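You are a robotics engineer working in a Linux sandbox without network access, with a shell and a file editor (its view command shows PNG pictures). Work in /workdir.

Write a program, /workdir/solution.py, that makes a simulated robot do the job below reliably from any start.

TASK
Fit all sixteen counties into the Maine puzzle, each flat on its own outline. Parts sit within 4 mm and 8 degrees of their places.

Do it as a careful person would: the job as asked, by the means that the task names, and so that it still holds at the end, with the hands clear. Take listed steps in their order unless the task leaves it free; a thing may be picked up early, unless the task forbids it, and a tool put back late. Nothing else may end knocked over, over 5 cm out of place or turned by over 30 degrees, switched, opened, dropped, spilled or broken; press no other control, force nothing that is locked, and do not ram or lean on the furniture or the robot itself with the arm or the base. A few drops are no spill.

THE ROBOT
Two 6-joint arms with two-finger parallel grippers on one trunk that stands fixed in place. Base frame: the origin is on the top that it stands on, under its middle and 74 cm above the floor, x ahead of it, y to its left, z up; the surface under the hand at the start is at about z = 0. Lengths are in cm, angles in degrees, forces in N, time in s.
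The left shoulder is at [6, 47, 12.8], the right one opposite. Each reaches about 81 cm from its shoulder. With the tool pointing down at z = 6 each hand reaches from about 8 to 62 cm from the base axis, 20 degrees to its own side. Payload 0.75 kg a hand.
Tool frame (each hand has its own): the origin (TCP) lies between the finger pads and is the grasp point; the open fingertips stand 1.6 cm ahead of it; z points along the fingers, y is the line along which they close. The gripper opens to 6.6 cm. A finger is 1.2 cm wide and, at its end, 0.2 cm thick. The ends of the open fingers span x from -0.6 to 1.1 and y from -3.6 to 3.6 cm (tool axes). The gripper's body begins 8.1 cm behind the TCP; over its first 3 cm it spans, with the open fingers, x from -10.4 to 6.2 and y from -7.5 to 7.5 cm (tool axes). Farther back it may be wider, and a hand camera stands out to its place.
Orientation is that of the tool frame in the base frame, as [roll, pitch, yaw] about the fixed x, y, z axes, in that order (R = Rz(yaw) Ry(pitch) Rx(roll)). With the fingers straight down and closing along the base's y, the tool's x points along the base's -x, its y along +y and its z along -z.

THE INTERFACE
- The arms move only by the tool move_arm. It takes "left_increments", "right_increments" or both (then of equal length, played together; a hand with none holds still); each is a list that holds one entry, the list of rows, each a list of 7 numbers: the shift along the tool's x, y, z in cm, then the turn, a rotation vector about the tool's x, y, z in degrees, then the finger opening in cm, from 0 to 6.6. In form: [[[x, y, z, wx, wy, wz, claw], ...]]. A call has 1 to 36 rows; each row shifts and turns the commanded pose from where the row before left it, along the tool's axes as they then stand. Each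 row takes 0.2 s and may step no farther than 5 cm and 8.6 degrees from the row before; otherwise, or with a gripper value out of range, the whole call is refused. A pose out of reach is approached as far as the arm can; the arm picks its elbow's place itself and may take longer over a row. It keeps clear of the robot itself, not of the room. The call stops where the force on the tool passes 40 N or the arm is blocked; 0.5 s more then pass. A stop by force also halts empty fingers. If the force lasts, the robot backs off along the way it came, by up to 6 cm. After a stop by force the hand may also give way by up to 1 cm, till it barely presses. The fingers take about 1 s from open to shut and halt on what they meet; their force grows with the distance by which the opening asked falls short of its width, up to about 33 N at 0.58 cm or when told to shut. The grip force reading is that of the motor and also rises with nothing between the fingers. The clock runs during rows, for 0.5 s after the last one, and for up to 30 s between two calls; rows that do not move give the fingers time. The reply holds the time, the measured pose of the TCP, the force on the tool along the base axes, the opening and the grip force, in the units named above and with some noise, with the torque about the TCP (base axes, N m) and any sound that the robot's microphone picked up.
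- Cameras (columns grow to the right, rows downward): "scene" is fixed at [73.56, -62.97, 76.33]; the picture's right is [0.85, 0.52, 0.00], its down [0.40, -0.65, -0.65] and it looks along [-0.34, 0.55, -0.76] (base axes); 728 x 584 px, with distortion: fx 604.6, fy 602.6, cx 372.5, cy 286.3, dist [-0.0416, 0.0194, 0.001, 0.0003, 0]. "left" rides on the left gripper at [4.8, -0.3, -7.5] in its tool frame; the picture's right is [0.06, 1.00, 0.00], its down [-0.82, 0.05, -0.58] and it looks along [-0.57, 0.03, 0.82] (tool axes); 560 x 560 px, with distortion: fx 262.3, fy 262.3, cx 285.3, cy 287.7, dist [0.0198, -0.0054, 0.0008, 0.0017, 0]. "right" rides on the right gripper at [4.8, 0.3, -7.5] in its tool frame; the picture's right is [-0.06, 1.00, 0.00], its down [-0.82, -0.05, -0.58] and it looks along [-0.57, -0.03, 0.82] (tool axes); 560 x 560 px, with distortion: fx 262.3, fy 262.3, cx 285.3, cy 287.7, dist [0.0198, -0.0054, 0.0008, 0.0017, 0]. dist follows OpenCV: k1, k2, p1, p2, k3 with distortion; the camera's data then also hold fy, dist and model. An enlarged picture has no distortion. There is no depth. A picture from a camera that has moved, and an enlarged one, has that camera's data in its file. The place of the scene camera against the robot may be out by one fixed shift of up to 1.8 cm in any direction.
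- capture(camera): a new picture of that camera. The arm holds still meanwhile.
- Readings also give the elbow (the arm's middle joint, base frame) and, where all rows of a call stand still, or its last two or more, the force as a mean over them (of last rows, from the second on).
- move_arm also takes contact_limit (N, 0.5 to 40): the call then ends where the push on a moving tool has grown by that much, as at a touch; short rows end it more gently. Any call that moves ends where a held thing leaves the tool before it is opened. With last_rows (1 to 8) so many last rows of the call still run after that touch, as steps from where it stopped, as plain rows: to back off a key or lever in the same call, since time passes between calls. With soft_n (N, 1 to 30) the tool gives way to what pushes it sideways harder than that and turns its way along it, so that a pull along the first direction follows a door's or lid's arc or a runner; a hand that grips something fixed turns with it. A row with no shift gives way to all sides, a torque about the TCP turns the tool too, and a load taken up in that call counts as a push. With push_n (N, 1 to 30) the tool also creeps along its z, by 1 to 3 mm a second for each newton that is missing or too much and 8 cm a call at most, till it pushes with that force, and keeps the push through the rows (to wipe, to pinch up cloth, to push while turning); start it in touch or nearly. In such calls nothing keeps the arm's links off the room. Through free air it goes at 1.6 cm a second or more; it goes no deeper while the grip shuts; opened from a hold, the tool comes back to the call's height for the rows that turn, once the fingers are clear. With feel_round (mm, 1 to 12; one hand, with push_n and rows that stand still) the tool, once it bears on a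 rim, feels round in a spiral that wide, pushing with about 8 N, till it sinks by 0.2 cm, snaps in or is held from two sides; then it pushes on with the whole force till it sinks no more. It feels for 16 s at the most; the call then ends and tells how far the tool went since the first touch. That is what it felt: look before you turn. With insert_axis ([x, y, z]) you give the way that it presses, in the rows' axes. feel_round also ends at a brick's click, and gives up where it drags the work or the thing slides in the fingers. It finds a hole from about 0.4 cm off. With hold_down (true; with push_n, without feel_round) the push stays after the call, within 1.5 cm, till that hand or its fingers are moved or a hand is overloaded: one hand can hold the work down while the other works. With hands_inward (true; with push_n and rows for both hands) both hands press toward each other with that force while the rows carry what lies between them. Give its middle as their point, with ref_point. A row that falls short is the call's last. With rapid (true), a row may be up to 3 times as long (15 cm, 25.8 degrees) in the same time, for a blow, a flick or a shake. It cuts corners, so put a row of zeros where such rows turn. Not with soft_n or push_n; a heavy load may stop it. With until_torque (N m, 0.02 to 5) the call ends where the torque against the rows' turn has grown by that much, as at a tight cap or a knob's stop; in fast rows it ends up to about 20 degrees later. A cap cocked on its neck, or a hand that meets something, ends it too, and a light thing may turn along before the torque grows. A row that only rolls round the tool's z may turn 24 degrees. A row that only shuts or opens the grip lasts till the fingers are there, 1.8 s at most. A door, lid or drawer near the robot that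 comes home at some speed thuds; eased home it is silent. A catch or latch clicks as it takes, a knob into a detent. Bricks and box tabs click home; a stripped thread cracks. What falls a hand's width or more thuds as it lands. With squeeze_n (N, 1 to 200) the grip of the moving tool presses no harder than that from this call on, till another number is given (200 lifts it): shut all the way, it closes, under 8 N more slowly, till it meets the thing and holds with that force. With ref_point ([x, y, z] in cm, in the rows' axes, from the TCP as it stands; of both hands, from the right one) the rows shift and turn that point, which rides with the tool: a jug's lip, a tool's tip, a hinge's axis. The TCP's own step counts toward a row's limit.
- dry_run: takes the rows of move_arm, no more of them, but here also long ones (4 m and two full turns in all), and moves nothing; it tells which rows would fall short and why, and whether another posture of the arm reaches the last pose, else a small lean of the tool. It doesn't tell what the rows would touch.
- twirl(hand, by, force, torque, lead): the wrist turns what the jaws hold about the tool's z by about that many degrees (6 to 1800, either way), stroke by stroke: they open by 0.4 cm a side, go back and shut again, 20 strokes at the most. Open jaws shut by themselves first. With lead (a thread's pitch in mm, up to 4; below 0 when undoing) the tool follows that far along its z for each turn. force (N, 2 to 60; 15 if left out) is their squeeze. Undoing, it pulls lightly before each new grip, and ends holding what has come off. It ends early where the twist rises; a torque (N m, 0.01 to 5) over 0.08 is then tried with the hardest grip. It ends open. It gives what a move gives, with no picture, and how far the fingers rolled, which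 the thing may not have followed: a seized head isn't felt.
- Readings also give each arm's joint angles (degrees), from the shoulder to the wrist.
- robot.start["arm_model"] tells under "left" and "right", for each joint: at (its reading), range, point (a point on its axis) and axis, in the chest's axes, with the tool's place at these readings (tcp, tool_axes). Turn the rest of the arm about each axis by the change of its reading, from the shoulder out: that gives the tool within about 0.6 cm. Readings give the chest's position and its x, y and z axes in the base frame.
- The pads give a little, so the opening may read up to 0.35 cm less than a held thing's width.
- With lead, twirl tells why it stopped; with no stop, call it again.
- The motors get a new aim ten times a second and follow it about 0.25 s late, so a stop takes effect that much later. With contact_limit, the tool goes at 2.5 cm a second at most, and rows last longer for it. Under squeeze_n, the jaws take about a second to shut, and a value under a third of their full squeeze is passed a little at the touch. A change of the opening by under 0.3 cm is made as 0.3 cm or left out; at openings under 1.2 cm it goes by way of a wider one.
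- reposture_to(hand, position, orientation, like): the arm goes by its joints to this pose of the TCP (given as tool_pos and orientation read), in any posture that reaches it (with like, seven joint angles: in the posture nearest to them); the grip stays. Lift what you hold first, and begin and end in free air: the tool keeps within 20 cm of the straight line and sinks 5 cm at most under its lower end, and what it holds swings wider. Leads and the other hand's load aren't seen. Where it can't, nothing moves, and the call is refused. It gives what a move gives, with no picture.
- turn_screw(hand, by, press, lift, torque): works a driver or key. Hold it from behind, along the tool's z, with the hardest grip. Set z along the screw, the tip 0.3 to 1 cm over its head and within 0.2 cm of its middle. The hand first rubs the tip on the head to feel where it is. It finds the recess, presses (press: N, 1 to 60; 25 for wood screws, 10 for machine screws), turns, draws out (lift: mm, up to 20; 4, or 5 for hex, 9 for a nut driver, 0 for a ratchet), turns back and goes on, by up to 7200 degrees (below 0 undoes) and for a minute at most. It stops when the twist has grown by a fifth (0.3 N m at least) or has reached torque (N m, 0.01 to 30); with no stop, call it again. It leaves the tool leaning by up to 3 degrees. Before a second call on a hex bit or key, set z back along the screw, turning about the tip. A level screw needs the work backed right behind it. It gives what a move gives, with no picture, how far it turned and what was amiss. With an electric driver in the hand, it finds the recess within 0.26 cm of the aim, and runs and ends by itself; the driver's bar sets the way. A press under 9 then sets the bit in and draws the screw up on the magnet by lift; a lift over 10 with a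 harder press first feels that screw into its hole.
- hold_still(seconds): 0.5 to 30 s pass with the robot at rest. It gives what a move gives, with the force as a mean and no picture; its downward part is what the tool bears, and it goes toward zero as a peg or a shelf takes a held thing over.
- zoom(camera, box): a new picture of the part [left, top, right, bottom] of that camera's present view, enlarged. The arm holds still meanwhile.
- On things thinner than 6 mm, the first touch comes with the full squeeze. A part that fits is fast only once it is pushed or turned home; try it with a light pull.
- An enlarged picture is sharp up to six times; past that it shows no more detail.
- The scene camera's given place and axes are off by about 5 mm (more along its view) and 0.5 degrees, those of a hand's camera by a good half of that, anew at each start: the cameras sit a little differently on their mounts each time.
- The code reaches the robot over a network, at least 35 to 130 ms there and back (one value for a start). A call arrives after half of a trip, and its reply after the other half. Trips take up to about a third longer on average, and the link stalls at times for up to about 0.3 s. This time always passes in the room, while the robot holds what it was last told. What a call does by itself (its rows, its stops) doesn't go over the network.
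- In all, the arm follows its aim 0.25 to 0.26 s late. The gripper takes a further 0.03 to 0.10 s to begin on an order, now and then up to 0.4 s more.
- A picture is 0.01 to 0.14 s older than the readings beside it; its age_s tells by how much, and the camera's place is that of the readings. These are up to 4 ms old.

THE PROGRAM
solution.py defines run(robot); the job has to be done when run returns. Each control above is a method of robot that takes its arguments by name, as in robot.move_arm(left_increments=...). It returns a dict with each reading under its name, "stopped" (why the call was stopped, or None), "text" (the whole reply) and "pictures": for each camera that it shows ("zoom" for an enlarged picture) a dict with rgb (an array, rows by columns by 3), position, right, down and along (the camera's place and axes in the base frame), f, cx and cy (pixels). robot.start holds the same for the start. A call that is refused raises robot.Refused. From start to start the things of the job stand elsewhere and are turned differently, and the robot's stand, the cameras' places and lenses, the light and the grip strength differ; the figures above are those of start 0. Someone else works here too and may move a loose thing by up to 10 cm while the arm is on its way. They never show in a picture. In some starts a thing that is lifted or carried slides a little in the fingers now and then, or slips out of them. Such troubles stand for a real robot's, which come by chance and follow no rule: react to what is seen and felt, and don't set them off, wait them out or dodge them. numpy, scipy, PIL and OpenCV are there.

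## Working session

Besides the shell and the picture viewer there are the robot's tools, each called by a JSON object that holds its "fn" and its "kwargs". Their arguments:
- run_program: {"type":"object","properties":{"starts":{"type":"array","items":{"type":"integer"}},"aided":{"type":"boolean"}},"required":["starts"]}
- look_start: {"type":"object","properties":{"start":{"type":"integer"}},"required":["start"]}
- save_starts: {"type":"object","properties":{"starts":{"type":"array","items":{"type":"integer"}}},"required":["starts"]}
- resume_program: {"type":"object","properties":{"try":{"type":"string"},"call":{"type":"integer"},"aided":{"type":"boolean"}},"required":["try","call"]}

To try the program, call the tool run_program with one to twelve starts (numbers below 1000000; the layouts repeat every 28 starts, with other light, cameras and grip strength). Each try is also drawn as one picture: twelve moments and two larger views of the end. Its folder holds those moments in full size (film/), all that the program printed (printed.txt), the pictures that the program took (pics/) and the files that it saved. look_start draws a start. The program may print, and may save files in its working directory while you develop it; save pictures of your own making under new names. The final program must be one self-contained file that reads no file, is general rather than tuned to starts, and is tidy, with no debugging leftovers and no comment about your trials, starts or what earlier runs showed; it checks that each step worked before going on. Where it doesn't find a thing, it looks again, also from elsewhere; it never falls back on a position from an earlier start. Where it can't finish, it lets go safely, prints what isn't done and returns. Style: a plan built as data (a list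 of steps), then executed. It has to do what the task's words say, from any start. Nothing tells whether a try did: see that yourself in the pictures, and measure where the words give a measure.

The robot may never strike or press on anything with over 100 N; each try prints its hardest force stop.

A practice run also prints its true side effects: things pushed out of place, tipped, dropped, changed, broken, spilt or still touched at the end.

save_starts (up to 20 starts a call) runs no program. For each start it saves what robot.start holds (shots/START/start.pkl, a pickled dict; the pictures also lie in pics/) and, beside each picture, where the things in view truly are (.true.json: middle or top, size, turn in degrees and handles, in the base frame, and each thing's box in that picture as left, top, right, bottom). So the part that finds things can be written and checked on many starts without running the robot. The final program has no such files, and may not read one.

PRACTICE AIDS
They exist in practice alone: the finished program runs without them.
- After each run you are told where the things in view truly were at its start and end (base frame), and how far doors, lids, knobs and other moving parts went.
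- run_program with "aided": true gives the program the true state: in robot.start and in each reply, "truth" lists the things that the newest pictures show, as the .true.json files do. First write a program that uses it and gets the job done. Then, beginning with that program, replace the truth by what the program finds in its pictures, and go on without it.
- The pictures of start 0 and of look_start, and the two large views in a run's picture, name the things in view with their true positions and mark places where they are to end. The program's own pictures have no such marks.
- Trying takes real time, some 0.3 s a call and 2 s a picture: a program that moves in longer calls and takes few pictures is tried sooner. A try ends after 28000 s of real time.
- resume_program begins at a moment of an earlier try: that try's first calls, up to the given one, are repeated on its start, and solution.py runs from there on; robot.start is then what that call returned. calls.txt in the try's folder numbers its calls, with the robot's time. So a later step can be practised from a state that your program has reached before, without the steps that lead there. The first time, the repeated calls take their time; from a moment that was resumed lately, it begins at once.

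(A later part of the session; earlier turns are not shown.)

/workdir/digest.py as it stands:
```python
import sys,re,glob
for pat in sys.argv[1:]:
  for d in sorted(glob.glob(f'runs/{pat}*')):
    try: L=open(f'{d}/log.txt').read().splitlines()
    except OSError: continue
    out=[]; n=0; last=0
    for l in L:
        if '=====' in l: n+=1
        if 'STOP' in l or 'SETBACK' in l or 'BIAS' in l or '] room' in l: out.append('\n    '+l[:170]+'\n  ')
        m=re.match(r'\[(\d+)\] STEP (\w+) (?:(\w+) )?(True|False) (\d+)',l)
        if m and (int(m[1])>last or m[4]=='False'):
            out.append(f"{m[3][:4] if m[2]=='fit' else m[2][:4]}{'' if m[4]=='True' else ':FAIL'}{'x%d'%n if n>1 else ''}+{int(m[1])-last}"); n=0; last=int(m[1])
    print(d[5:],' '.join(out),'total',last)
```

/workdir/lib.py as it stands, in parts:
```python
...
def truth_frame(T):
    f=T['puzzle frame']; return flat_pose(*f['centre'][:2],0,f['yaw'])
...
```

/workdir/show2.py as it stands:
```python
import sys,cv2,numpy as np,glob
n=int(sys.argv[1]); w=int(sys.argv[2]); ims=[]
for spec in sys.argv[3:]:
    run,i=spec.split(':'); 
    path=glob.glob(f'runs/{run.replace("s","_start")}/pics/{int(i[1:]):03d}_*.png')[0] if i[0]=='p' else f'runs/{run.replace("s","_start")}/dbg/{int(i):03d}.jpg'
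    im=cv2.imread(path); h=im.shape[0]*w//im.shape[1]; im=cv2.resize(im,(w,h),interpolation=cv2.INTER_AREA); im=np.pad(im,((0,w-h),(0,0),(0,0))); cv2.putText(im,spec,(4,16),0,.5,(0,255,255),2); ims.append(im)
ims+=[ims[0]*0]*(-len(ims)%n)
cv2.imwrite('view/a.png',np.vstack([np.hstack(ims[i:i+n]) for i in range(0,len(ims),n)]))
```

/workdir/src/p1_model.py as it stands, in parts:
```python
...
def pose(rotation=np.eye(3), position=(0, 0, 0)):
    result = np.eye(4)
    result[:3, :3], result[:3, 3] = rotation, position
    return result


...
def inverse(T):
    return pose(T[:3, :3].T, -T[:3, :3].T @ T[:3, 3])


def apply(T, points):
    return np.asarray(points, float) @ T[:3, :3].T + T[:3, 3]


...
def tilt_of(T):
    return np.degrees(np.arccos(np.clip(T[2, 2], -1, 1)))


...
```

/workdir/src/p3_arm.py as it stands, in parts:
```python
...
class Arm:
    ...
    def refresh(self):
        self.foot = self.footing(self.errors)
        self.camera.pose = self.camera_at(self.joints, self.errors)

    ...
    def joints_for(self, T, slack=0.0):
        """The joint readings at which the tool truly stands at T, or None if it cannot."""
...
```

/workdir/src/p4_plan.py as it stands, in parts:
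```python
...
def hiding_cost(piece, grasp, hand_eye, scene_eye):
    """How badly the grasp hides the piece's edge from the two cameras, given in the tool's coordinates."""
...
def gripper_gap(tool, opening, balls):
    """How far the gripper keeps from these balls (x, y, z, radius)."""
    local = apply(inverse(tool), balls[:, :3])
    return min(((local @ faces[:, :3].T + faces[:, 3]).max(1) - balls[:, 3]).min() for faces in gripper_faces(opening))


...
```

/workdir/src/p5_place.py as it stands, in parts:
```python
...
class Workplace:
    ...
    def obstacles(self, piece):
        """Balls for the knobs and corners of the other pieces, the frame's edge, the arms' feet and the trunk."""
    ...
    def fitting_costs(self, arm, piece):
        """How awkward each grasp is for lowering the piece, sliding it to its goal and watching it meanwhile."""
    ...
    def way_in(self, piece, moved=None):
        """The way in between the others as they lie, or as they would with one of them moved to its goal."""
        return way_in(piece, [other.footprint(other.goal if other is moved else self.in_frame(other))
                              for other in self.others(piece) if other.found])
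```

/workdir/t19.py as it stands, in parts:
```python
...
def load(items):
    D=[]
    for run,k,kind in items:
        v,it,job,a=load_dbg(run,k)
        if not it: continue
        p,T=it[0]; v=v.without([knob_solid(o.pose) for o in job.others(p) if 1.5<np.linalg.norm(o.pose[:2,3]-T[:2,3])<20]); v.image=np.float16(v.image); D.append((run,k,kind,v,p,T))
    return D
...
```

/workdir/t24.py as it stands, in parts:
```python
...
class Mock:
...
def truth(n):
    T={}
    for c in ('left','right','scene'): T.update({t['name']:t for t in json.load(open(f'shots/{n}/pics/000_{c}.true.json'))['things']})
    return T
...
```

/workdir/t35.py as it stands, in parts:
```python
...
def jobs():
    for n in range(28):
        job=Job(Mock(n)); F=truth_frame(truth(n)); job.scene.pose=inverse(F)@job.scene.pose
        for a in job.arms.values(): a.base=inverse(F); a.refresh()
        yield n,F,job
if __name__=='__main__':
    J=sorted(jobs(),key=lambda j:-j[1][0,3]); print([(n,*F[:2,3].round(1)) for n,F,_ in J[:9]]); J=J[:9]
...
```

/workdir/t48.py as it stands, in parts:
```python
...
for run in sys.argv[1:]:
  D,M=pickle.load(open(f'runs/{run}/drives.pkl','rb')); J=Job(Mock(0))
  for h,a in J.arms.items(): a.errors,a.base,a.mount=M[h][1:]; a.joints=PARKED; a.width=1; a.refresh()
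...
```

View /workdir/runs/026_start1010/film.png

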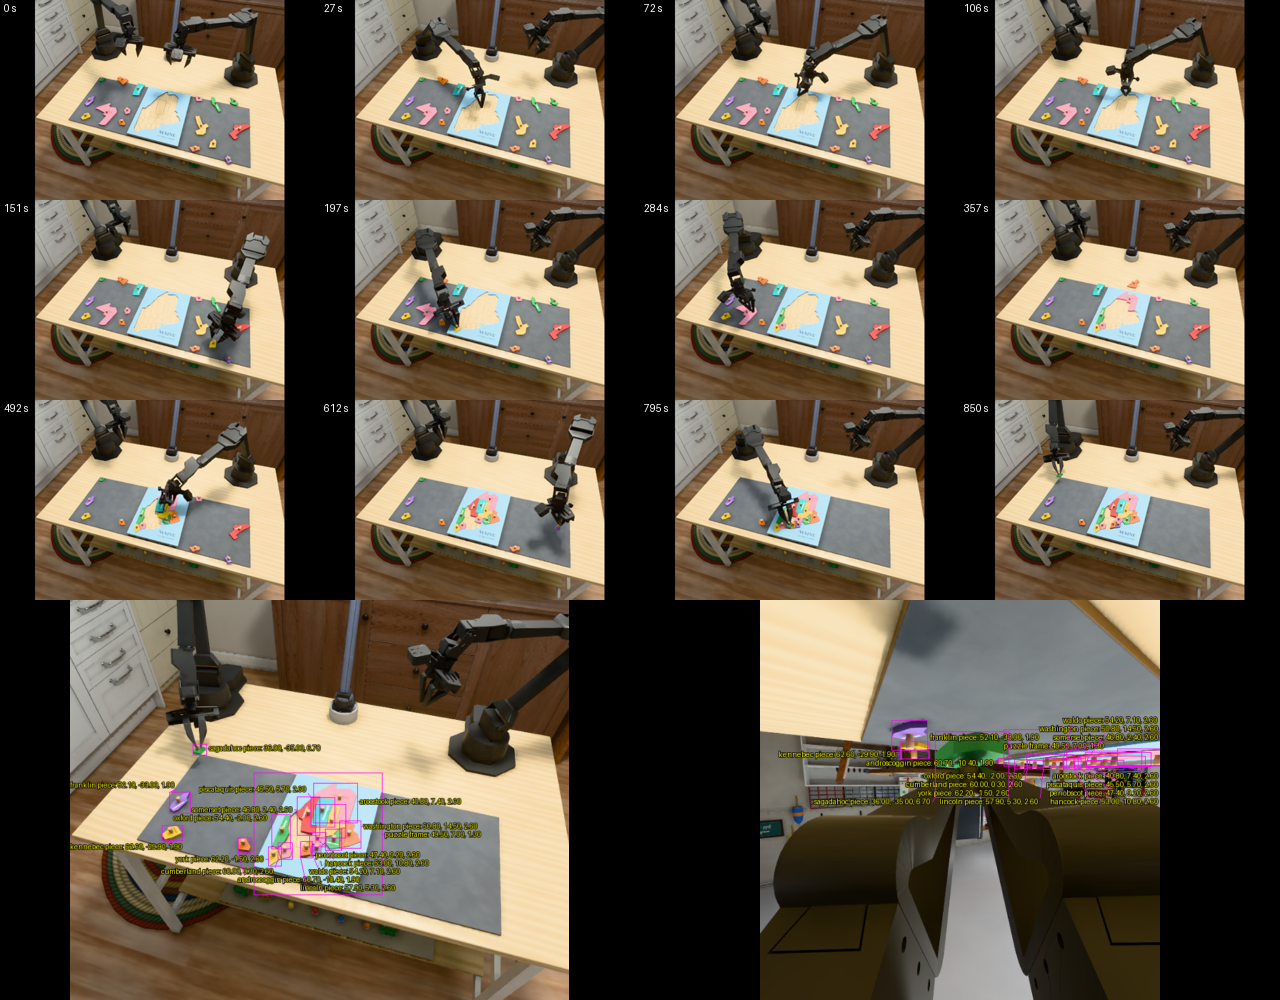

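```bash
cd /workdir && awk -F'[][]' '$2>=520 && $2<=640' runs/026_start1010/log.txt | grep -v "   e " | grep -v "lowered\|\]  <" | cut -c1-190 | head -90
```

```text
[524] at grasp [-0.53 -0.37 -0.56 0.12 0.01 0.03] 
[525] width 0.94 
[531] ===== Lincoln left lean 28 cost 6.3 False 
[535] identify Lincoln left (77, 1.0, array([ 26.99,   5.98,   0.72, 119.93,   0.49]))  <164>
[539] at grasp [ 0.15 0.57 -0.44 -0.  0.1  0.07] 
[540] width 0.94 
[544] track 204 1.0 [ 0.01 -0.02 0.02] 
[549] frame 77 0.97 [-0.02 0.02 -0.01] 
[550] camera 444 0.93 [ 0.08 -0.12 1.34 1.4 -0.96 0.27] elbow 23 
[550] way in [-0.9 0.1] 0.28 
[560] hover [-1.39 2.63 -0.08 -0.28 0.01 -0.3 ] 
[562] frame 91 1.0 [-0.01 0.02 -0. ] 
[562]       flat Knox 32 1.0 [-0.1  0.02 -0.16] [ 0.02 0.04 -0.17] 
[563] camera 439 0.92 [-0.11 0.05 0.24 0.07 -0.08 -0.08] elbow 22 
[570] frame 83 0.99 [ 0.  0.03 -0. ] 
[570]       flat Knox 28 1.0 [0.31 0.04 0.09] [ 0.32 0.08 -0.08] 
[571] camera 410 0.93 [ 0.03 0.01 -0.47 -0.41 0.33 -0.06] elbow 28 
[578] frame 85 1.0 [-0.  0.03 -0.01] 
[579] camera 415 0.93 [ 0.02 -0.06 0.15 0.18 -0.13 -0. ] elbow 26 
[582] frame 84 1.0 [-0.01 0.03 -0.01] 
[582]       flat Knox 38 1.0 [ 0.36 -0.08 0.21] [ 0.68 -0.  0.12] 
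[583] camera 604 0.94 [-0.13 -0.05 1.36 1.38 -0.94 0.14] elbow 25 
[583] STEP fit Lincoln True 747 
[585] track 268 1.0 [0.  0.01 0. ] 
[586] review York 0.95 True True [-0.46 -0.01 -0.09] 
[587] review Oxford 0.99 True True [-0.16 -0.07 0.01] 
[588] review Cumberland 1.0 True True [ 0.59 0.03 -0.03] 
[589] review Aroostook 1.0 True True [-0.01 0.04 0.09] 
[590] review Washington 1.0 True True [0.19 0.09 0. ] 
[591] review Hancock 0.99 True True [0.37 0.08 0.02] 
[592] review Penobscot 1.0 True True [0.27 0.07 0.1 ] 
[593] review Piscataquis 1.0 True True [-0.35 0.08 0.14] 
[594] review Somerset 0.95 True True [-0.74 0.13 0.16] 
[595]       flat Waldo 74 1.01 [-0.12 -0.01 0.09] [ 0.06 -0.02 0.11] 
[595] review Waldo 1.01 True True [0.06 0.07 0.16] 
[596] review Knox 1.0 True True [0.93 0.04 0.24] 
[597]       flat Lincoln 85 1.0 [-0.14 -0.04 0.04] [ 0.81 -0.21 0.09] 
[597] review Lincoln 1.0 True True [ 0.81 -0.08 0.09] 
[597] STEP review True 754 
[597] STEP fit York True 754 
[597] STEP fit Oxford True 754 
[597] STEP fit Cumberland True 754 
[597] STEP fit Aroostook True 754 
[597] STEP fit Washington True 754 
[597] STEP fit Hancock True 754 
[597] STEP fit Penobscot True 754 
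[597] STEP fit Piscataquis True 754 
[597] STEP fit Somerset True 754 
[597] STEP fit Waldo True 754 
[597] STEP fit Knox True 754 
[597] STEP fit Lincoln True 754 
[597] room 0.035 {'Cumberland': np.float64(0.076), 'Lincoln': np.float64(0.103)} 
[597] ===== Lincoln left lean 28 cost 7.6 False 
[600] identify Lincoln left (43, 0.51, array([  -4.47,   -8.19,    1.24, -121.25,    4.35]))  <177>
[600]    askew (35, 0.58, array([ -2.3 , -10.07,   1.3 ,  -8.87,  25.08])) 
[600] SETBACK fit Sagadahoc Lincoln is gone 
[600] ===== Sagadahoc right lean 48 cost 14.4 False 
[604] identify Sagadahoc right (64, 0.94, array([-42.32,  14.85,   0.67,  -5.91,   0.74]))  <178>
[607] at grasp [-0.3 -0.09 0.11 0.08 0.04 0.02] 
[608] width 0.94 
[611] track 204 0.98 [-0.04 0.01 0. ] 
[613] frame 74 1.0 [ 0.04 0.01 -0.02] 
[614] camera 512 0.95 [-0.21 -0.04 -0.09 0.03 -0.02 0.04] elbow 47 
[614] way in [0.3 0.4] 0.3 
[616] hover [ 2.39 0.58 0.21 -0.09 0.02 0.09] 
[621] frame 78 1.0 [ 0.04 0.01 -0.01] 
[622] camera 466 0.95 [ 0.13 -0.02 0.06 -0.02 -0.04 -0.02] elbow 47 
[627] frame 78 1.0 [ 0.04 0.01 -0.01] 
[628] camera 466 0.94 [ 0.  0.  -0.02 -0.  0.  -0.01] elbow 46 
[633] frame 79 1.0 [ 0.05 0.01 -0.01] 
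[634] camera 431 0.95 [-0.01 -0.  -0.01 0.02 -0.  0. ] elbow 47 
[637] frame 79 1.0 [ 0.05 0.01 -0.01] 
[638] camera 499 0.96 [-0.01 -0.03 -0.  0.03 0.01 -0.02] elbow 46 
[638] way in [0.3 0.4] 0.3 
[639] hover [ 0.3 -0.29 -0.1  0.02 -0.07 0.1 ] 
```

```bash
cd /workdir && python digest.py 026_start1027 026_start1014 | cut -c1-300;  grep -n -B14 -m2 "SETBACK fit Lincoln" runs/026_start1027/log.txt | cut -c1-190
```

```text
026_start1027 park+2 find+6 bala+2 cali+26 bala+3 cali+26 surv+19 Yorkx2+57 Oxfo+28 Cumb+44 Aroo+35 Washx2+57 Hanc+35 Peno+47 
    [387] room 0.057 {'Aroostook': np.float64(0.021), 'Penobscot': np.float64(0.053)} 
   Piscx2+69 Some+40 revi+11 Wald+37 Knox+39 
    [593] SETBACK fit Lincoln the fingers missed the knob of Lincoln 
   
    [608] SETBACK fit Lincoln the fingers missed the knob of Lincoln 
   
    [623] SETBACK fit Lincoln the fingers missed the knob of Lincoln 
   
    [639] SETBACK fit Lincoln the fingers missed the knob of Lincoln 
   Linc:FAILx4+56 revi+15 Linc+53 Saga+44 Andrx2+55 revi+16 Kennx2+48 Fran+29 revi+18 revi+17 park+2 total 936
026_start1014 park+2 find+6 bala+2 cali+26 bala+3 cali+26 surv+19 Yorkx2+57 Oxfo+35 Cumb+33 Aroo+36 Washx2+42 Hanc+28 Peno+38 Pisc+31 Some+32 revi+11 Wald+38 Knox+43 Linc+48 revi+19 Knox+33 Sagax2+62 Andrx2+47 revi+16 Kenn+45 Fran+28 revi+18 revi+17 park+2 total 843
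689-[582] frame 102 1.0 [-0.01 0.  -0. ] 
690-[583] camera 515 0.93 [ 0.19 0.01 -0.13 -0.  0.  -0.02] elbow 44 
691-[583] piece 2 94 0.82 vs goal [-0.44 -0.18 1.64 -0.03 -0.  0.02] change [-1.7  0.26 1.06 -0.02 -0.01 -0.1 ]  <174>
692-[583]  <175>
693-[583] STEP fit Knox True 700 
694-[583] ===== Lincoln left lean 28 cost 6.8 False 
695-[587] identify Lincoln left (73, 0.94, array([ 17.42, -12.02,   1.2 ,  17.34,  13.82]))  <176>
696-[588]    e [ 0.41 0.07 -0.23 -0.22 0.4 -0.21] 
697-[589]    e [-0.29 0.33 0.34 0.04 -0.12 -0.01] 
698-[590] resight Lincoln 67 0.87 [-0.65 3.16 -1.94 0.15 -0.05 -0.12]  <177>
699-[591]    e [ 0.11 0.41 0.  -0.1  0.18 0.01] 
700-[592]    e [-0.3  0.31 0.36 -0.03 -0.02 0.04] 
701-[592] at grasp [-0.3  0.31 0.36 -0.03 -0.02 0.04] 
702-[593] width 0.0 
703:[593] SETBACK fit Lincoln the fingers missed the knob of Lincoln 
704-[597] track 287 1.0 [-0.02 0.02 0.02] 
705-[599] identify Lincoln scene (82, 1.0, array([ 17.25, -12.63,   0.56,  20.59,   0.39]))  <178>
706-[599] ===== Lincoln left lean 28 cost 6.8 False 
707-[602] identify Lincoln left (75, 0.96, array([ 17.44, -12.14,   1.21,  17.27,  13.28]))  <179>
708-[603]    e [ 0.38 0.1 -0.22 -0.19 0.21 -0.21] 
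709-[604]    e [-0.38 -0.17 0.05 -0.15 -0.02 0.23] 
710-[605] resight Lincoln 65 0.84 [-0.36 3.49 -1.98 0.15 -0.06 -0.15]  <180>
711-[606]    e [ 0.01 0.33 -0.09 0.09 0.16 0.05] 
712-[607]    e [-0.44 -0.02 0.31 0.04 0.01 0.03] 
713-[607] at grasp [-0.44 -0.02 0.31 0.04 0.01 0.03] 
714-[608] width 0.0 
715:[608] SETBACK fit Lincoln the fingers missed the knob of Lincoln 
```

```bash
cd /workdir && python show2.py 3 500 026s1027:176 026s1027:177 026s1027:178 026s1010:177 026s1010:175 026s1010:176; grep -n "identify Lincoln\|askew" runs/026_start1027/log.txt | cut -c1-150;  grep -n "piece \|=====" runs/026_start1010/log.txt | awk -F'[][]' '$2>=490 && $2<=600' | cut -c1-170
```

```text
56:[80]    askew (71, 0.78, array([ 23.48, -15.45,   1.27, -62.58,   0.9 ])) 
58:[82] identify Lincoln scene (82, 1.0, array([ 17.27, -12.47,   0.55,  20.7 ,   0.42]))  <16>
695:[587] identify Lincoln left (73, 0.94, array([ 17.42, -12.02,   1.2 ,  17.34,  13.82]))  <176>
705:[599] identify Lincoln scene (82, 1.0, array([ 17.25, -12.63,   0.56,  20.59,   0.39]))  <178>
707:[602] identify Lincoln left (75, 0.96, array([ 17.44, -12.14,   1.21,  17.27,  13.28]))  <179>
717:[614] identify Lincoln scene (82, 1.0, array([ 17.24, -12.76,   0.57,  20.33,   0.39]))  <181>
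719:[617] identify Lincoln left (74, 0.95, array([ 17.46, -12.28,   1.19,  17.05,  13.46]))  <182>
729:[629] identify Lincoln scene (82, 1.0, array([ 17.26, -13.03,   0.56,  19.56,   0.45]))  <184>
731:[632] identify Lincoln left (74, 0.96, array([ 17.46, -12.55,   1.24,  16.03,  13.28]))  <185>
769:[657] identify Lincoln scene (82, 1.0, array([ 17.31, -13.44,   0.56,  16.31,   0.45]))  <187>
771:[660] identify Lincoln left (73, 0.91, array([ 17.21, -13.41,   0.76,  15.98,   1.33]))  <188>
571:[500] piece 2 57 0.97 vs goal [ 0.99 0.81 0.52 -0.8 -0.21 1.52] change [ 0.08 0.28 0.37 -0.01 -0.01 -0. ]  <153>
582:[506] piece 2 56 0.93 vs goal [-0.23 1.41 -0.53 -0.83 -0.35 0.13] change [ 0.01 0.16 -0.52 0.01 0.01 -0.01]  <155>
589:[510] piece 2 60 0.98 vs goal [ 0.04 -0.78 -0.3  0.02 0.01 0.02] change [-0.6  0.19 -0.32 0.02 -0.02 0. ]  <157>
593:[514] piece 2 112 0.99 vs goal [-2.12 -0.28 0.64 -0.01 -0.02 -0.04] change [-2.15 0.49 0.96 -0.02 -0.03 -0.06]  <159>
596:[514] ===== Lincoln left lean 20 cost 9.5 [ 27.  6.  0.6 120.  0. ] 
607:[531] ===== Lincoln left lean 28 cost 6.3 False 
623:[550] piece 2 76 0.99 vs goal [ 1.59 1.34 -1.84 -2.48 0.65 1.06] change [ 1.43 0.89 -0.57 -0.01 -0.02 -0.03]  <167>
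641:[563] piece 2 69 0.91 vs goal [ 1.12 -1.67 -0.06 -1.23 0.15 0.1 ] change [-0.34 0.44 0.27 0.  0.01 0.02]  <169>
652:[571] piece 2 77 0.97 vs goal [-2.29 -2.95 0.81 0.13 -0.17 0.53] change [-1.98 0.83 0.35 -0.06 -0.06 0.01]  <171>
662:[579] piece 2 73 0.94 vs goal [-0.17 -1.85 0.79 -0.15 0.14 0.26] change [ 0.94 0.45 0.67 0.02 0.04 -0.01]  <173>
667:[583] piece 2 97 0.98 vs goal [-0.13 -0.71 0.94 -0.17 0.05 0.06] change [ 0.05 1.14 0.16 -0.03 -0.09 -0.2 ]  <175>
699:[597] ===== Lincoln left lean 28 cost 7.6 False 
703:[600] ===== Sagadahoc right lean 48 cost 14.4 False 
```

View /workdir/view/a.png

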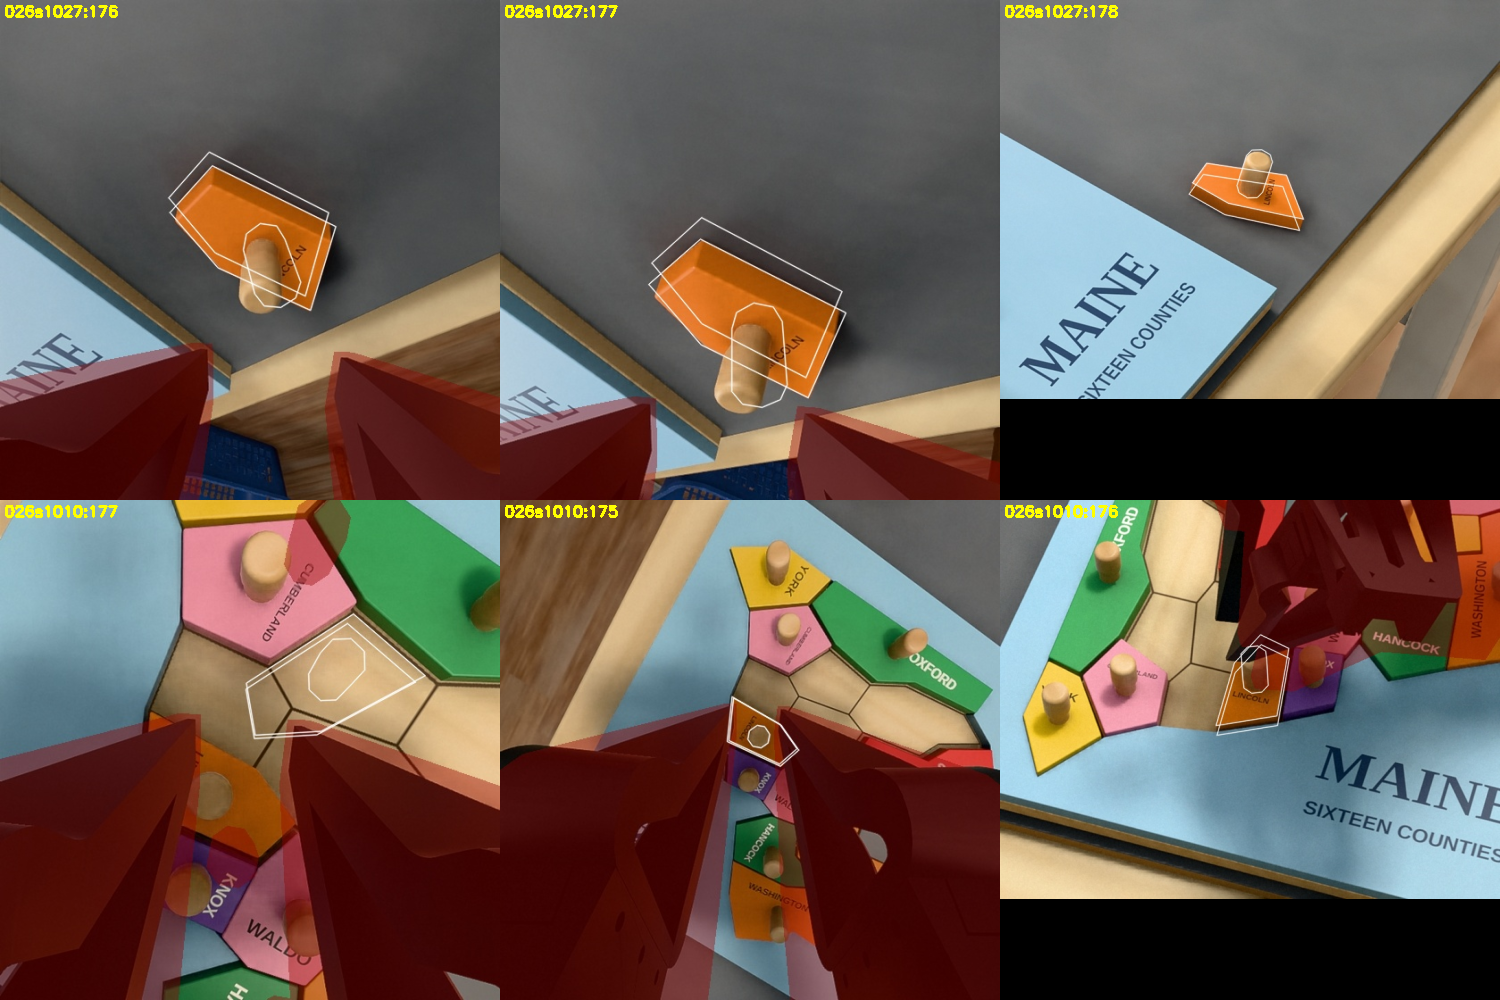

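```bash
cd /workdir && cat > t52.py <<'EOF'
import re,glob,numpy as np
np.set_printoptions(suppress=True,precision=2,linewidth=200)
rows=[]
for d in sorted(glob.glob('runs/02[256]*')):
    L=open(d+'/log.txt').read().splitlines(); cur=None
    for i,l in enumerate(L):
        m=re.match(r'\[(\d+)\] ===== (\w+) (\w+) lean (\d+) cost ([\d.]+)',l)
        if m: cur=m.groups()[1:]
        m=re.match(r'\[(\d+)\] camera (\d+) ([\d.]+) \[(.*)\] elbow (\d+)',l)
        if m and any('STEP fit' in x for x in L[i:i+4]):
            rows.append((int(m[5]),d[5:],cur,np.array(m[4].split(),float)))
rows.sort(key=lambda r:r[0])
for r in rows[:28]: print(*r)
e=np.array([r[0] for r in rows]); s=np.array([np.linalg.norm(r[3][3:]) for r in rows])
for a,b in((20,30),(30,35),(35,40),(40,45),(45,50),(50,60),(60,100)): k=(e>=a)&(e<b); print(a,b,k.sum(),np.percentile(s[k],[50,90,100]) if k.any() else '')
EOF
python t52.py; grep -n "take\b" -r src | head -3; python - <<'EOF'
import pickle,numpy as np
np.set_printoptions(suppress=True,precision=2,linewidth=200)
D,A=pickle.load(open('/workdir/runs/026_start1010/drives.pkl','rb'))
print({h:a[1] for h,a in A.items()})
for d in D:
    if 540<=d[0]<=583: print(d[0],d[5][-1],d[10],d[11])
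EOF
```

```text
23 025_start1008 ('Lincoln', 'left', '20', '3.3') [-0.1   0.16  0.29 -0.01  0.06  0.06]
25 025_start1003 ('Piscataquis', 'right', '10', '1.0') [ 0.03  0.03  0.02 -0.02  0.03 -0.09]
25 026_start1010 ('Lincoln', 'left', '28', '6.3') [-0.13 -0.05  1.36  1.38 -0.94  0.14]
28 026_start1003 ('Lincoln', 'left', '20', '6.7') [-0.17  0.01 -0.04  0.01 -0.04  0.  ]
28 026_start1009 ('Waldo', 'left', '10', '2.5') [-0.07  0.05  0.01 -0.01 -0.02  0.02]
29 026_start1027 ('Sagadahoc', 'right', '48', '11.3') [ 0.01  0.16 -0.07  0.    0.03 -0.  ]
30 025_start1005 ('Washington', 'left', '10', '1.1') [ 0.27  0.09 -0.04 -0.01  0.05  0.03]
30 026_start1027 ('Lincoln', 'left', '28', '6.7') [ 0.11  0.22 -0.05 -0.13 -0.    0.03]
31 022_start1000 ('Knox', 'left', '42', '4.5') [-0.01 -0.19  0.03  0.06  0.03  0.04]
31 026_start1003 ('Piscataquis', 'right', '10', '0.9') [-0.12  0.02  0.16 -0.03 -0.06 -0.02]
31 026_start1014 ('Sagadahoc', 'left', '28', '3.6') [ 0.32  0.1  -0.24  0.18  0.61  0.03]
32 022_start1001 ('Sagadahoc', 'right', '42', '4.8') [-0.01 -0.01 -0.05 -0.01  0.01  0.02]
32 022_start1007 ('Sagadahoc', 'right', '42', '6.2') [-0.   -0.15 -0.13  0.03 -0.04  0.04]
32 025_start1001 ('Waldo', 'left', '20', '1.6') [0.   0.06 0.01 0.01 0.03 0.07]
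32 026_start1014 ('Lincoln', 'left', '20', '7.1') [-0.02 -0.01 -0.34  0.25  0.43  0.09]
33 022_start1002 ('Sagadahoc', 'right', '42', '4.2') [ 0.07  0.08 -0.05 -0.03  0.    0.04]
33 022_start1006 ('Knox', 'left', '20', '1.7') [-0.04 -0.01 -0.04  0.   -0.01  0.01]
33 026_start1014 ('Knox', 'left', '20', '2.2') [ 0.07 -0.03 -0.34  0.27  0.39  0.11]
34 022_start1006 ('Waldo', 'left', '20', '1.6') [ 0.04  0.   -0.   -0.01 -0.    0.  ]
34 025_start1001 ('Sagadahoc', 'right', '42', '4.6') [-0.12 -0.35 -0.22  0.11 -0.02  0.02]
34 025_start1003 ('Knox', 'left', '28', '2.7') [ 0.01  0.27  0.09 -0.07 -0.01  0.03]
35 026_start1009 ('Sagadahoc', 'right', '28', '2.7') [-0.12 -0.08  0.15  0.01  0.02  0.01]
36 026_start1027 ('York', 'right', '42', '6.6') [-0.05  0.02  0.13  0.01  0.01 -0.01]
36 026_start1027 ('Cumberland', 'right', '42', '5.2') [ 0.03  0.03  0.02  0.03 -0.06 -0.05]
36 026_start1027 ('Aroostook', 'right', '28', '2.1') [ 0.03  0.    0.09  0.04  0.   -0.  ]
37 022_start1005 ('Hancock', 'left', '20', '1.4') [-0.09 -0.12 -0.04  0.02 -0.04  0.  ]
37 025_start1001 ('Lincoln', 'left', '28', '7.5') [ 0.01  0.07 -0.09 -0.03 -0.07 -0.04]
37 025_start26 ('Lincoln', 'left', '20', '2.7') [-0.03  0.09 -0.06 -0.02 -0.   -0.01]
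20 30 6 [0.06 0.89 1.68]
30 35 15 [0.08 0.5  0.64]
35 40 17 [0.05 0.09 0.25]
40 45 26 [0.04 0.14 0.23]
45 50 53 [0.05 0.1  0.19]
50 60 125 [0.05 0.1  0.15]
60 100 58 [0.05 0.08 0.12]
src/p3_arm.py:96:        self.take(robot.start)
src/p3_arm.py:108:    def take(self, reply):
src/p3_arm.py:241:            self.take(reply)
{'right': array([-0.38,  0.2 ,  0.25,  1.33, -1.91, -0.95,  0.13, -0.28, -0.02, -1.58, -1.16,  0.08, -0.13,  0.01,  0.04, -0.23,  0.02, -0.05]), 'left': array([-0.87,  0.72,  0.02,  2.7 , -4.09,  0.86,  0.03, -0.52,  0.05, -2.45, -0.82,  0.25,  0.17, -0.03, -0.03, -0.01,  0.06,  0.06])}
540 [ 35.95  58.67  27.63   9.43  69.32 152.05] [ 36.19  59.19  27.11   9.05  69.7  152.13] [-0.16 -0.62  0.34  0.3  -0.42 -0.03]
544 [ 35.9   62.1   24.21   9.22  72.32 152.77] [ 35.74  62.21  24.54   9.22  72.21 152.9 ] [ 0.2  -0.3  -0.42 -0.02 -0.01 -0.08]
545 [ 35.74  62.21  24.05   9.73  72.44 152.63] [ 35.85  62.58  24.51   9.46  71.81 152.7 ] [ 0.09 -0.19 -0.72  0.23  0.58 -0.05]
546 [ 35.85  62.58  23.27   9.32  72.93 152.85] [ 35.69  62.52  23.43   9.44  73.11 152.71] [ 0.08 -0.18 -0.72  0.02  0.21  0.16]
547 [ 35.69  62.52  23.43   9.86  72.85 152.71] [ 35.74  62.53  23.45   9.6   72.6  152.77] [ 0.08 -0.18 -0.59  0.27  0.39  0.12]
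550 [ 35.74  62.53  22.39   5.11  74.86 154.73] [ 35.65  62.49  21.89   5.16  75.18 154.65] [ 0.07 -0.17  0.26 -0.02 -0.3   0.11]
551 [ 35.65  62.49  22.61   5.48  74.72 154.8 ] [ 35.8   62.53  23.88   5.26  73.93 155.03] [ 0.07 -0.17 -1.25  0.22  0.64 -0.16]
552 [ 35.8   62.53  22.48   5.01  74.81 155.03] [ 35.65  62.48  21.71   5.04  75.12 155.01] [ 0.07 -0.17  0.19  0.06 -0.09 -0.04]
553 [ 35.65  62.48  22.62   5.47  74.72 154.85] [ 35.72  62.5   22.74   5.58  74.62 154.83] [ 0.07 -0.17 -0.18 -0.06  0.08  0.02]
554 [ 35.72  62.5   22.74   5.29  74.55 154.83] [ 35.7   62.5   22.44   4.95  74.45 154.82] [ 0.07 -0.17 -0.19  0.3   0.16  0.02]
555 [ 35.7   62.5   22.44   5.29  74.89 154.89] [ 35.6   62.44  22.22   5.3   75.47 154.88] [ 0.07 -0.17 -0.2   0.2  -0.47  0.07]
556 [ 35.6   62.44  22.73   5.62  74.64 154.76] [ 35.6   62.83  21.14   5.66  75.21 154.65] [ 0.07 -0.17  1.43  0.11 -0.88  0.16]
557 [ 35.6   62.83  21.89   5.59  75.21 154.84] [ 35.63  62.84  22.62   5.44  75.08 155.01] [ 0.07 -0.17 -0.47  0.23 -0.32 -0.1 ]
558 [ 35.63  62.84  21.94   5.5   75.08 154.79] [ 35.64  63.12  20.8    5.38  75.36 154.95] [ 0.07 -0.17  0.84  0.27 -0.28 -0.21]
559 [ 35.64  63.12  21.3    5.38  75.55 154.95] [ 35.46  63.55  19.73   5.33  77.09 155.  ] [ 0.07 -0.17  1.69  0.13 -1.68 -0.03]
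560 [ 35.46  63.55  22.13   6.03  74.68 154.64] [ 35.69  63.64  22.21   5.86  74.17 154.65] [ 0.07 -0.17  0.33  0.1  -0.58  0.01]
563 [ 35.69  63.22  22.21   2.9   75.95 154.85] [ 35.91  62.01  24.11   3.2   74.78 154.75] [ 0.07  1.03 -1.63 -0.2   0.93  0.12]
564 [ 35.91  62.01  24.69   2.32  74.31 154.89] [ 36.05  61.15  25.76   2.49  73.92 155.02] [ 0.07  0.11 -1.44 -0.15  0.45 -0.09]
565 [ 36.05  61.15  26.45   1.95  73.12 154.95] [ 36.41  61.03  27.02   1.98  72.69 154.8 ] [ 0.06  0.   -1.29 -0.07  0.58  0.13]
566 [ 34.96  61.03  27.02   5.33  72.69 153.7 ] [ 35.35  60.96  27.41   5.22  72.35 153.94] [-0.32 -0.05 -0.59  0.11  0.33 -0.2 ]
567 [ 35.35  60.79  27.41   4.14  72.44 154.06] [ 35.6   60.46  27.24   4.17  72.55 154.16] [-0.07  0.26 -0.41  0.02  0.   -0.16]
568 [ 35.6   60.84  27.24   3.36  72.55 154.29] [ 35.81  60.45  27.62   3.44  72.06 154.45] [ 0.02  0.53 -0.38 -0.05  0.35 -0.18]
571 [ 35.81  60.82  27.62   4.    72.06 154.05] [ 35.67  60.93  26.64   3.52  72.9  154.38] [ 0.03  0.04  0.27  0.49 -0.56 -0.4 ]
572 [ 35.67  61.33  26.64   4.41  72.7  153.82] [ 35.61  60.98  26.82   4.59  72.17 153.52] [0.03 0.52 0.05 0.16 0.18 0.02]
573 [ 35.61  60.98  27.4    4.59  72.17 153.78] [ 35.57  61.12  26.75   4.7   72.93 153.89] [ 0.03  0.28  0.58  0.12 -0.49 -0.13]
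574 [ 35.57  61.3   26.75   4.7   72.62 153.77] [ 35.58  61.17  27.15   4.73  72.   153.5 ] [ 0.03  0.34 -0.09  0.09  0.5   0.18]
575 [ 35.58  61.17  27.15   4.73  72.29 153.5 ] [ 35.53  61.42  26.61   4.82  72.57 153.52] [ 0.03  0.18 -0.02  0.09  0.03  0.09]
576 [ 35.53  61.42  26.61   4.82  72.68 153.68] [ 35.48  61.53  25.89   4.95  73.44 153.74] [ 0.03  0.14  0.27  0.09 -0.72  0.01]
580 [ 35.58  59.39  26.82   4.99  72.66 153.93] [ 35.35  60.14  24.52   4.85  74.08 154.03] [ 0.03 -0.77  1.62  0.08 -1.29 -0.03]
583 [ 62. -35. 125.   0.  75.   0.] [ 62.53 -35.16 124.96  -0.37  75.04   0.7 ] [-0.5   0.06 -0.2   0.45 -0.04 -0.74]
```

```bash
cd /workdir && grep "camera\|=====" runs/026_start1010/log.txt | awk -F'[][]' '$2>=400 && $2<=600' | cut -c1-120; grep "camera\|=====" runs/026_start1014/log.txt | awk -F'[][]' '$2>=500 && $2<=700' | cut -c1-120; sed -n 540,552p runs/026_start1010/calls.txt | cut -c1-400
```

```text
[401] camera 415 0.98 [-0.05 -0.21 -0.14 0.07 0.02 -0.01] elbow 49 
[410] camera 337 0.99 [ 0.06 0.07 0.03 -0.02 0.02 0.03] elbow 50 
[414] camera 304 0.98 [ 0.04 -0.04 -0.01 -0.03 -0.01 -0.03] elbow 53 
[417] camera 300 1.0 [-0.02 0.03 -0.  0.01 0.  0.02] elbow 53 
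[421] camera 504 0.99 [-0.12 -0.22 -0.17 0.07 0.05 0.01] elbow 49 
[432] ===== Waldo left lean 28 cost 1.7 False 
[445] camera 412 0.95 [-0.04 0.05 -0.06 -0.02 0.03 -0. ] elbow 54 
[450] camera 381 0.94 [ 0.  -0.05 0.02 0.02 -0.02 -0.01] elbow 57 
[458] camera 379 0.94 [ 0.  -0.04 -0.03 -0.02 0.01 -0.02] elbow 57 
[461] camera 363 0.93 [-0.02 -0.  0.02 0.01 -0.  0.03] elbow 57 
[465] camera 516 0.98 [ 0.03 -0.01 -0.03 -0.04 0.04 -0.06] elbow 56 
[465] ===== Knox left lean 20 cost 5.3 [ 39.  3.  0.6 -60.  0. ] 
[483] ===== Knox left lean 28 cost 2.2 False 
[500] camera 336 0.92 [-0.02 -0.  -0.08 -0.05 0.08 -0.02] elbow 43 
[506] camera 307 0.9 [ 0.06 -0.01 0.04 0.03 -0.04 -0.01] elbow 47 
[510] camera 313 0.92 [-0.04 -0.06 -0.02 0.01 0.01 0.02] elbow 47 
[514] camera 550 0.94 [ 0.01 -0.02 -0.09 -0.03 0.1 -0.03] elbow 43 
[514] ===== Lincoln left lean 20 cost 9.5 [ 27.  6.  0.6 120.  0. ] 
[531] ===== Lincoln left lean 28 cost 6.3 False 
[550] camera 444 0.93 [ 0.08 -0.12 1.34 1.4 -0.96 0.27] elbow 23 
[563] camera 439 0.92 [-0.11 0.05 0.24 0.07 -0.08 -0.08] elbow 22 
[571] camera 410 0.93 [ 0.03 0.01 -0.47 -0.41 0.33 -0.06] elbow 28 
[579] camera 415 0.93 [ 0.02 -0.06 0.15 0.18 -0.13 -0. ] elbow 26 
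[583] camera 604 0.94 [-0.13 -0.05 1.36 1.38 -0.94 0.14] elbow 25 
[597] ===== Lincoln left lean 28 cost 7.6 False 
[600] ===== Sagadahoc right lean 48 cost 14.4 False 
[504] camera 429 0.96 [ 0.02 -0.03 0.01 0.02 0.03 0.01] elbow 36 
[508] camera 609 0.93 [ 0.07 -0.03 -0.34 0.27 0.39 0.11] elbow 33 
[508] ===== Lincoln left lean 20 cost 7.1 False 
[524] camera 533 0.93 [ 0.03 0.03 -0.39 0.33 0.62 0.12] elbow 27 
[536] camera 434 0.88 [ 0.05 -0.06 -0.  0.01 -0.  0.02] elbow 28 
[544] camera 397 0.89 [ 0.01 0.02 0.05 -0.05 -0.1 -0.02] elbow 31 
[552] camera 378 0.89 [-0.02 -0.01 0.  -0.04 -0.02 -0.03] elbow 32 
[556] camera 590 0.91 [-0.02 -0.01 -0.34 0.25 0.43 0.09] elbow 32 
[570] ===== Knox left lean 20 cost 2.0 False 
[575] camera 678 0.99 [-0.  -0.1 -0.15 -0.  0.07 0.04] elbow 45 
[575] ===== Knox left lean 20 cost 2.0 False 
[588] camera 460 1.0 [ 0.07 -0.15 -0.24 0.02 0.14 0.04] elbow 45 
[596] camera 433 0.89 [ 0.02 -0.03 0.02 0.05 -0.01 0.03] elbow 44 
[604] camera 422 0.9 [-0.04 -0.04 0.01 0.  -0.02 0.01] elbow 44 
[608] camera 671 0.97 [ 0.02 -0.05 -0.11 0.11 0.21 0.09] elbow 39 
[608] ===== Sagadahoc right lean 0 cost 6.4 [-12. 24.  0. -60.  0.] 
[622] ===== Sagadahoc left lean 28 cost 3.6 False 
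[639] camera 485 0.95 [ 0.27 0.08 -0.18 0.17 0.52 0.05] elbow 33 
[652] camera 445 0.96 [ 0.07 -0.03 -0.08 -0.02 0.03 -0.02] elbow 33 
[658] camera 410 0.92 [ 0.12 0.  0.01 0.  -0.03 0.01] elbow 35 
[666] camera 411 0.91 [ 0.  0.03 -0.03 -0.  0.01 0. ] elbow 34 
[670] camera 546 0.9 [ 0.32 0.1 -0.24 0.18 0.61 0.03] elbow 31 
[670] ===== Androscoggin right lean 0 cost 5.1 [-12. 24.  0. -90.  0.] 
[685] ===== Androscoggin left lean 35 cost 2.4 False 
540 701.8 s move_arm
541 709.6 s move_arm
542 711.1 s move_arm
543 711.2 s zoom
544 711.3 s zoom
545 712.3 s move_arm
546 713.7 s move_arm
547 714.6 s move_arm
548 715.6 s move_arm
549 715.6 s zoom
550 715.8 s zoom
551 717.6 s move_arm
552 718.8 s move_arm
```

```bash
cd /workdir && cat t43.py | head -70; cat > t53.py <<'EOF'
from t35 import *
def real_job(run):
    D,A=pickle.load(open(f'runs/{run}/drives.pkl','rb')); n=int(run.split('start')[1])
    job=Job(Mock(n%28)); job.scene.pose=inverse(truth_frame(truth(n%28)))@job.scene.pose
    for h,a in job.arms.items(): a.errors,a.base,a.mount=A[h][1:]; a.refresh()
    return job
def show(job,name,before,top=3):
    p=job.pieces[name]
    for o in job.pieces.values(): o.found=o.name in before; o.pose=o.goal if o.found else None
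    entry,space=job.way_in(p); balls=job.obstacles(p); out=[]
    for a in job.arms.values():
        c=job.fitting_costs(a,p)
        for k in np.argsort(c)[:top]:
            if not np.isfinite(c[k]): break
            g=GRASPS[k]; out.append(f"{a.hand[0]} {c[k]:.1f} lean{tilt_of(g@pose(POINTING_DOWN)):.0f} e{a.joints_for(p.goal@g)[2]:.0f}/{a.joints_for(entry@g)[2]:.0f} gap{gripper_gap(p.goal@g,TIGHT_OPENING,balls):.2f}/{gripper_gap(entry@g,TIGHT_OPENING,balls):.2f} h{hiding_cost(p,g,a.mount[:3,3],apply(inverse(p.goal@g),job.scene.pose[:3,3])):.1f}")
    print(' ',name,(entry[:2,3]-p.goal[:2,3]).round(2),round(space,2),' | '.join(out))
if __name__=='__main__':
    print([(n,*F[:2,3].round(0)) for n,F,_ in sorted(jobs(),key=lambda j:-j[1][0,3])])
    O=list(LEANINGS)
    for run in ('026_start1010','026_start1027','026_start1014'):
        job=real_job(run); print(run)
        for n in ('Lincoln','Sagadahoc'): show(job,n,O[:O.index(n)],2)
EOF
python t53.py | sed 's/np.float64//g'
```

```text
from t42 import *
import io,contextlib
base='York Oxford Cumberland Aroostook Washington Hancock Penobscot Piscataquis Somerset'
for o in [base+' Waldo Lincoln Knox Sagadahoc Androscoggin Kennebec Franklin',
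          base+' Lincoln Knox Waldo Sagadahoc Androscoggin Kennebec Franklin',
          'York Oxford Cumberland Sagadahoc Lincoln Knox Aroostook Washington Hancock Waldo Penobscot Piscataquis Somerset Androscoggin Kennebec Franklin',
          'York Oxford Cumberland Sagadahoc Lincoln Knox Androscoggin Aroostook Washington Hancock Penobscot Waldo Piscataquis Somerset Kennebec Franklin',
          'York Oxford Cumberland Sagadahoc Lincoln Knox Androscoggin Aroostook Washington Hancock Penobscot Piscataquis Somerset Waldo Kennebec Franklin']:
    o=o.split(); s=io.StringIO()
    with contextlib.redirect_stdout(s): r=solve(o,True)
    rooms=[float(l.split(']')[0].split()[-2]) for l in s.getvalue().splitlines()]; pu=puts(o)
    print(round(r,2),round(score(o),2)); print('  ',' '.join(f"{n[:4]} {x:.2f}/{pu[n][:3,0].max():.1f}/{min(pu[n][:,1].min(),.99):.2f}" for n,x in zip(o,rooms)))
[(25, (50.0), (2.0)), (6, (50.0), (8.0)), (19, (50.0), (8.0)), (20, (50.0), (-4.0)), (2, (50.0), (7.0)), (4, (50.0), (7.0)), (11, (50.0), (7.0)), (13, (50.0), (7.0)), (14, (50.0), (7.0)), (17, (50.0), (7.0)), (18, (50.0), (7.0)), (27, (50.0), (7.0)), (5, (49.0), (-2.0)), (16, (49.0), (2.0)), (21, (49.0), (6.0)), (9, (48.0), (7.0)), (22, (47.0), (8.0)), (3, (44.0), (2.0)), (7, (44.0), (2.0)), (15, (44.0), (2.0)), (0, (43.0), (3.0)), (23, (43.0), (2.0)), (26, (40.0), (1.0)), (1, (40.0), (7.0)), (10, (40.0), (-3.0)), (8, (35.0), (3.0)), (12, (34.0), (2.0)), (24, (34.0), (2.0))]
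026_start1010
  Lincoln [-1.   0.1] 0.29 r 9.2 lean48 e29/37 gap0.12/0.72 h0.0 | r 9.8 lean48 e34/41 gap0.13/0.98 h0.0 | l 6.8 lean28 e33/28 gap0.02/0.61 h0.0 | l 7.2 lean28 e37/32 gap0.01/0.53 h0.0
  Sagadahoc [0.08 0.25] 0.22 r 3.8 lean48 e40/41 gap0.35/0.55 h0.0 | r 7.0 lean48 e39/40 gap0.35/0.55 h0.0 | l 5.9 lean35 e31/34 gap0.21/0.08 h0.0 | l 6.6 lean35 e37/39 gap0.22/0.08 h0.0
026_start1027
  Lincoln [-1.   0.1] 0.29 r 10.1 lean55 e44/49 gap0.15/0.93 h0.0 | r 10.8 lean55 e43/48 gap0.11/0.83 h0.0 | l 5.4 lean28 e40/36 gap0.08/0.69 h0.0 | l 5.7 lean28 e41/37 gap0.02/0.61 h0.0
  Sagadahoc [0.08 0.25] 0.22 r 4.7 lean48 e36/37 gap0.35/0.55 h0.0 | r 8.2 lean48 e34/35 gap0.35/0.55 h0.0 | l 4.8 lean35 e40/41 gap0.21/0.08 h0.0 | l 5.2 lean35 e38/40 gap0.29/0.16 h0.0
026_start1014
  Lincoln [-1.   0.1] 0.29 r 10.6 lean55 e41/46 gap0.15/0.93 h0.0 | r 11.2 lean55 e41/46 gap0.11/0.83 h0.0 | l 4.5 lean20 e35/30 gap0.20/0.78 h0.0 | l 4.6 lean28 e45/42 gap0.11/0.78 h0.0
  Sagadahoc [0.08 0.25] 0.22 r 6.5 lean48 e31/33 gap0.35/0.55 h0.0 | r 8.7 lean55 e44/45 gap0.33/0.56 h0.0 | l 2.9 lean28 e35/37 gap0.46/0.32 h0.0 | l 3.3 lean28 e38/40 gap0.46/0.30 h0.0
```

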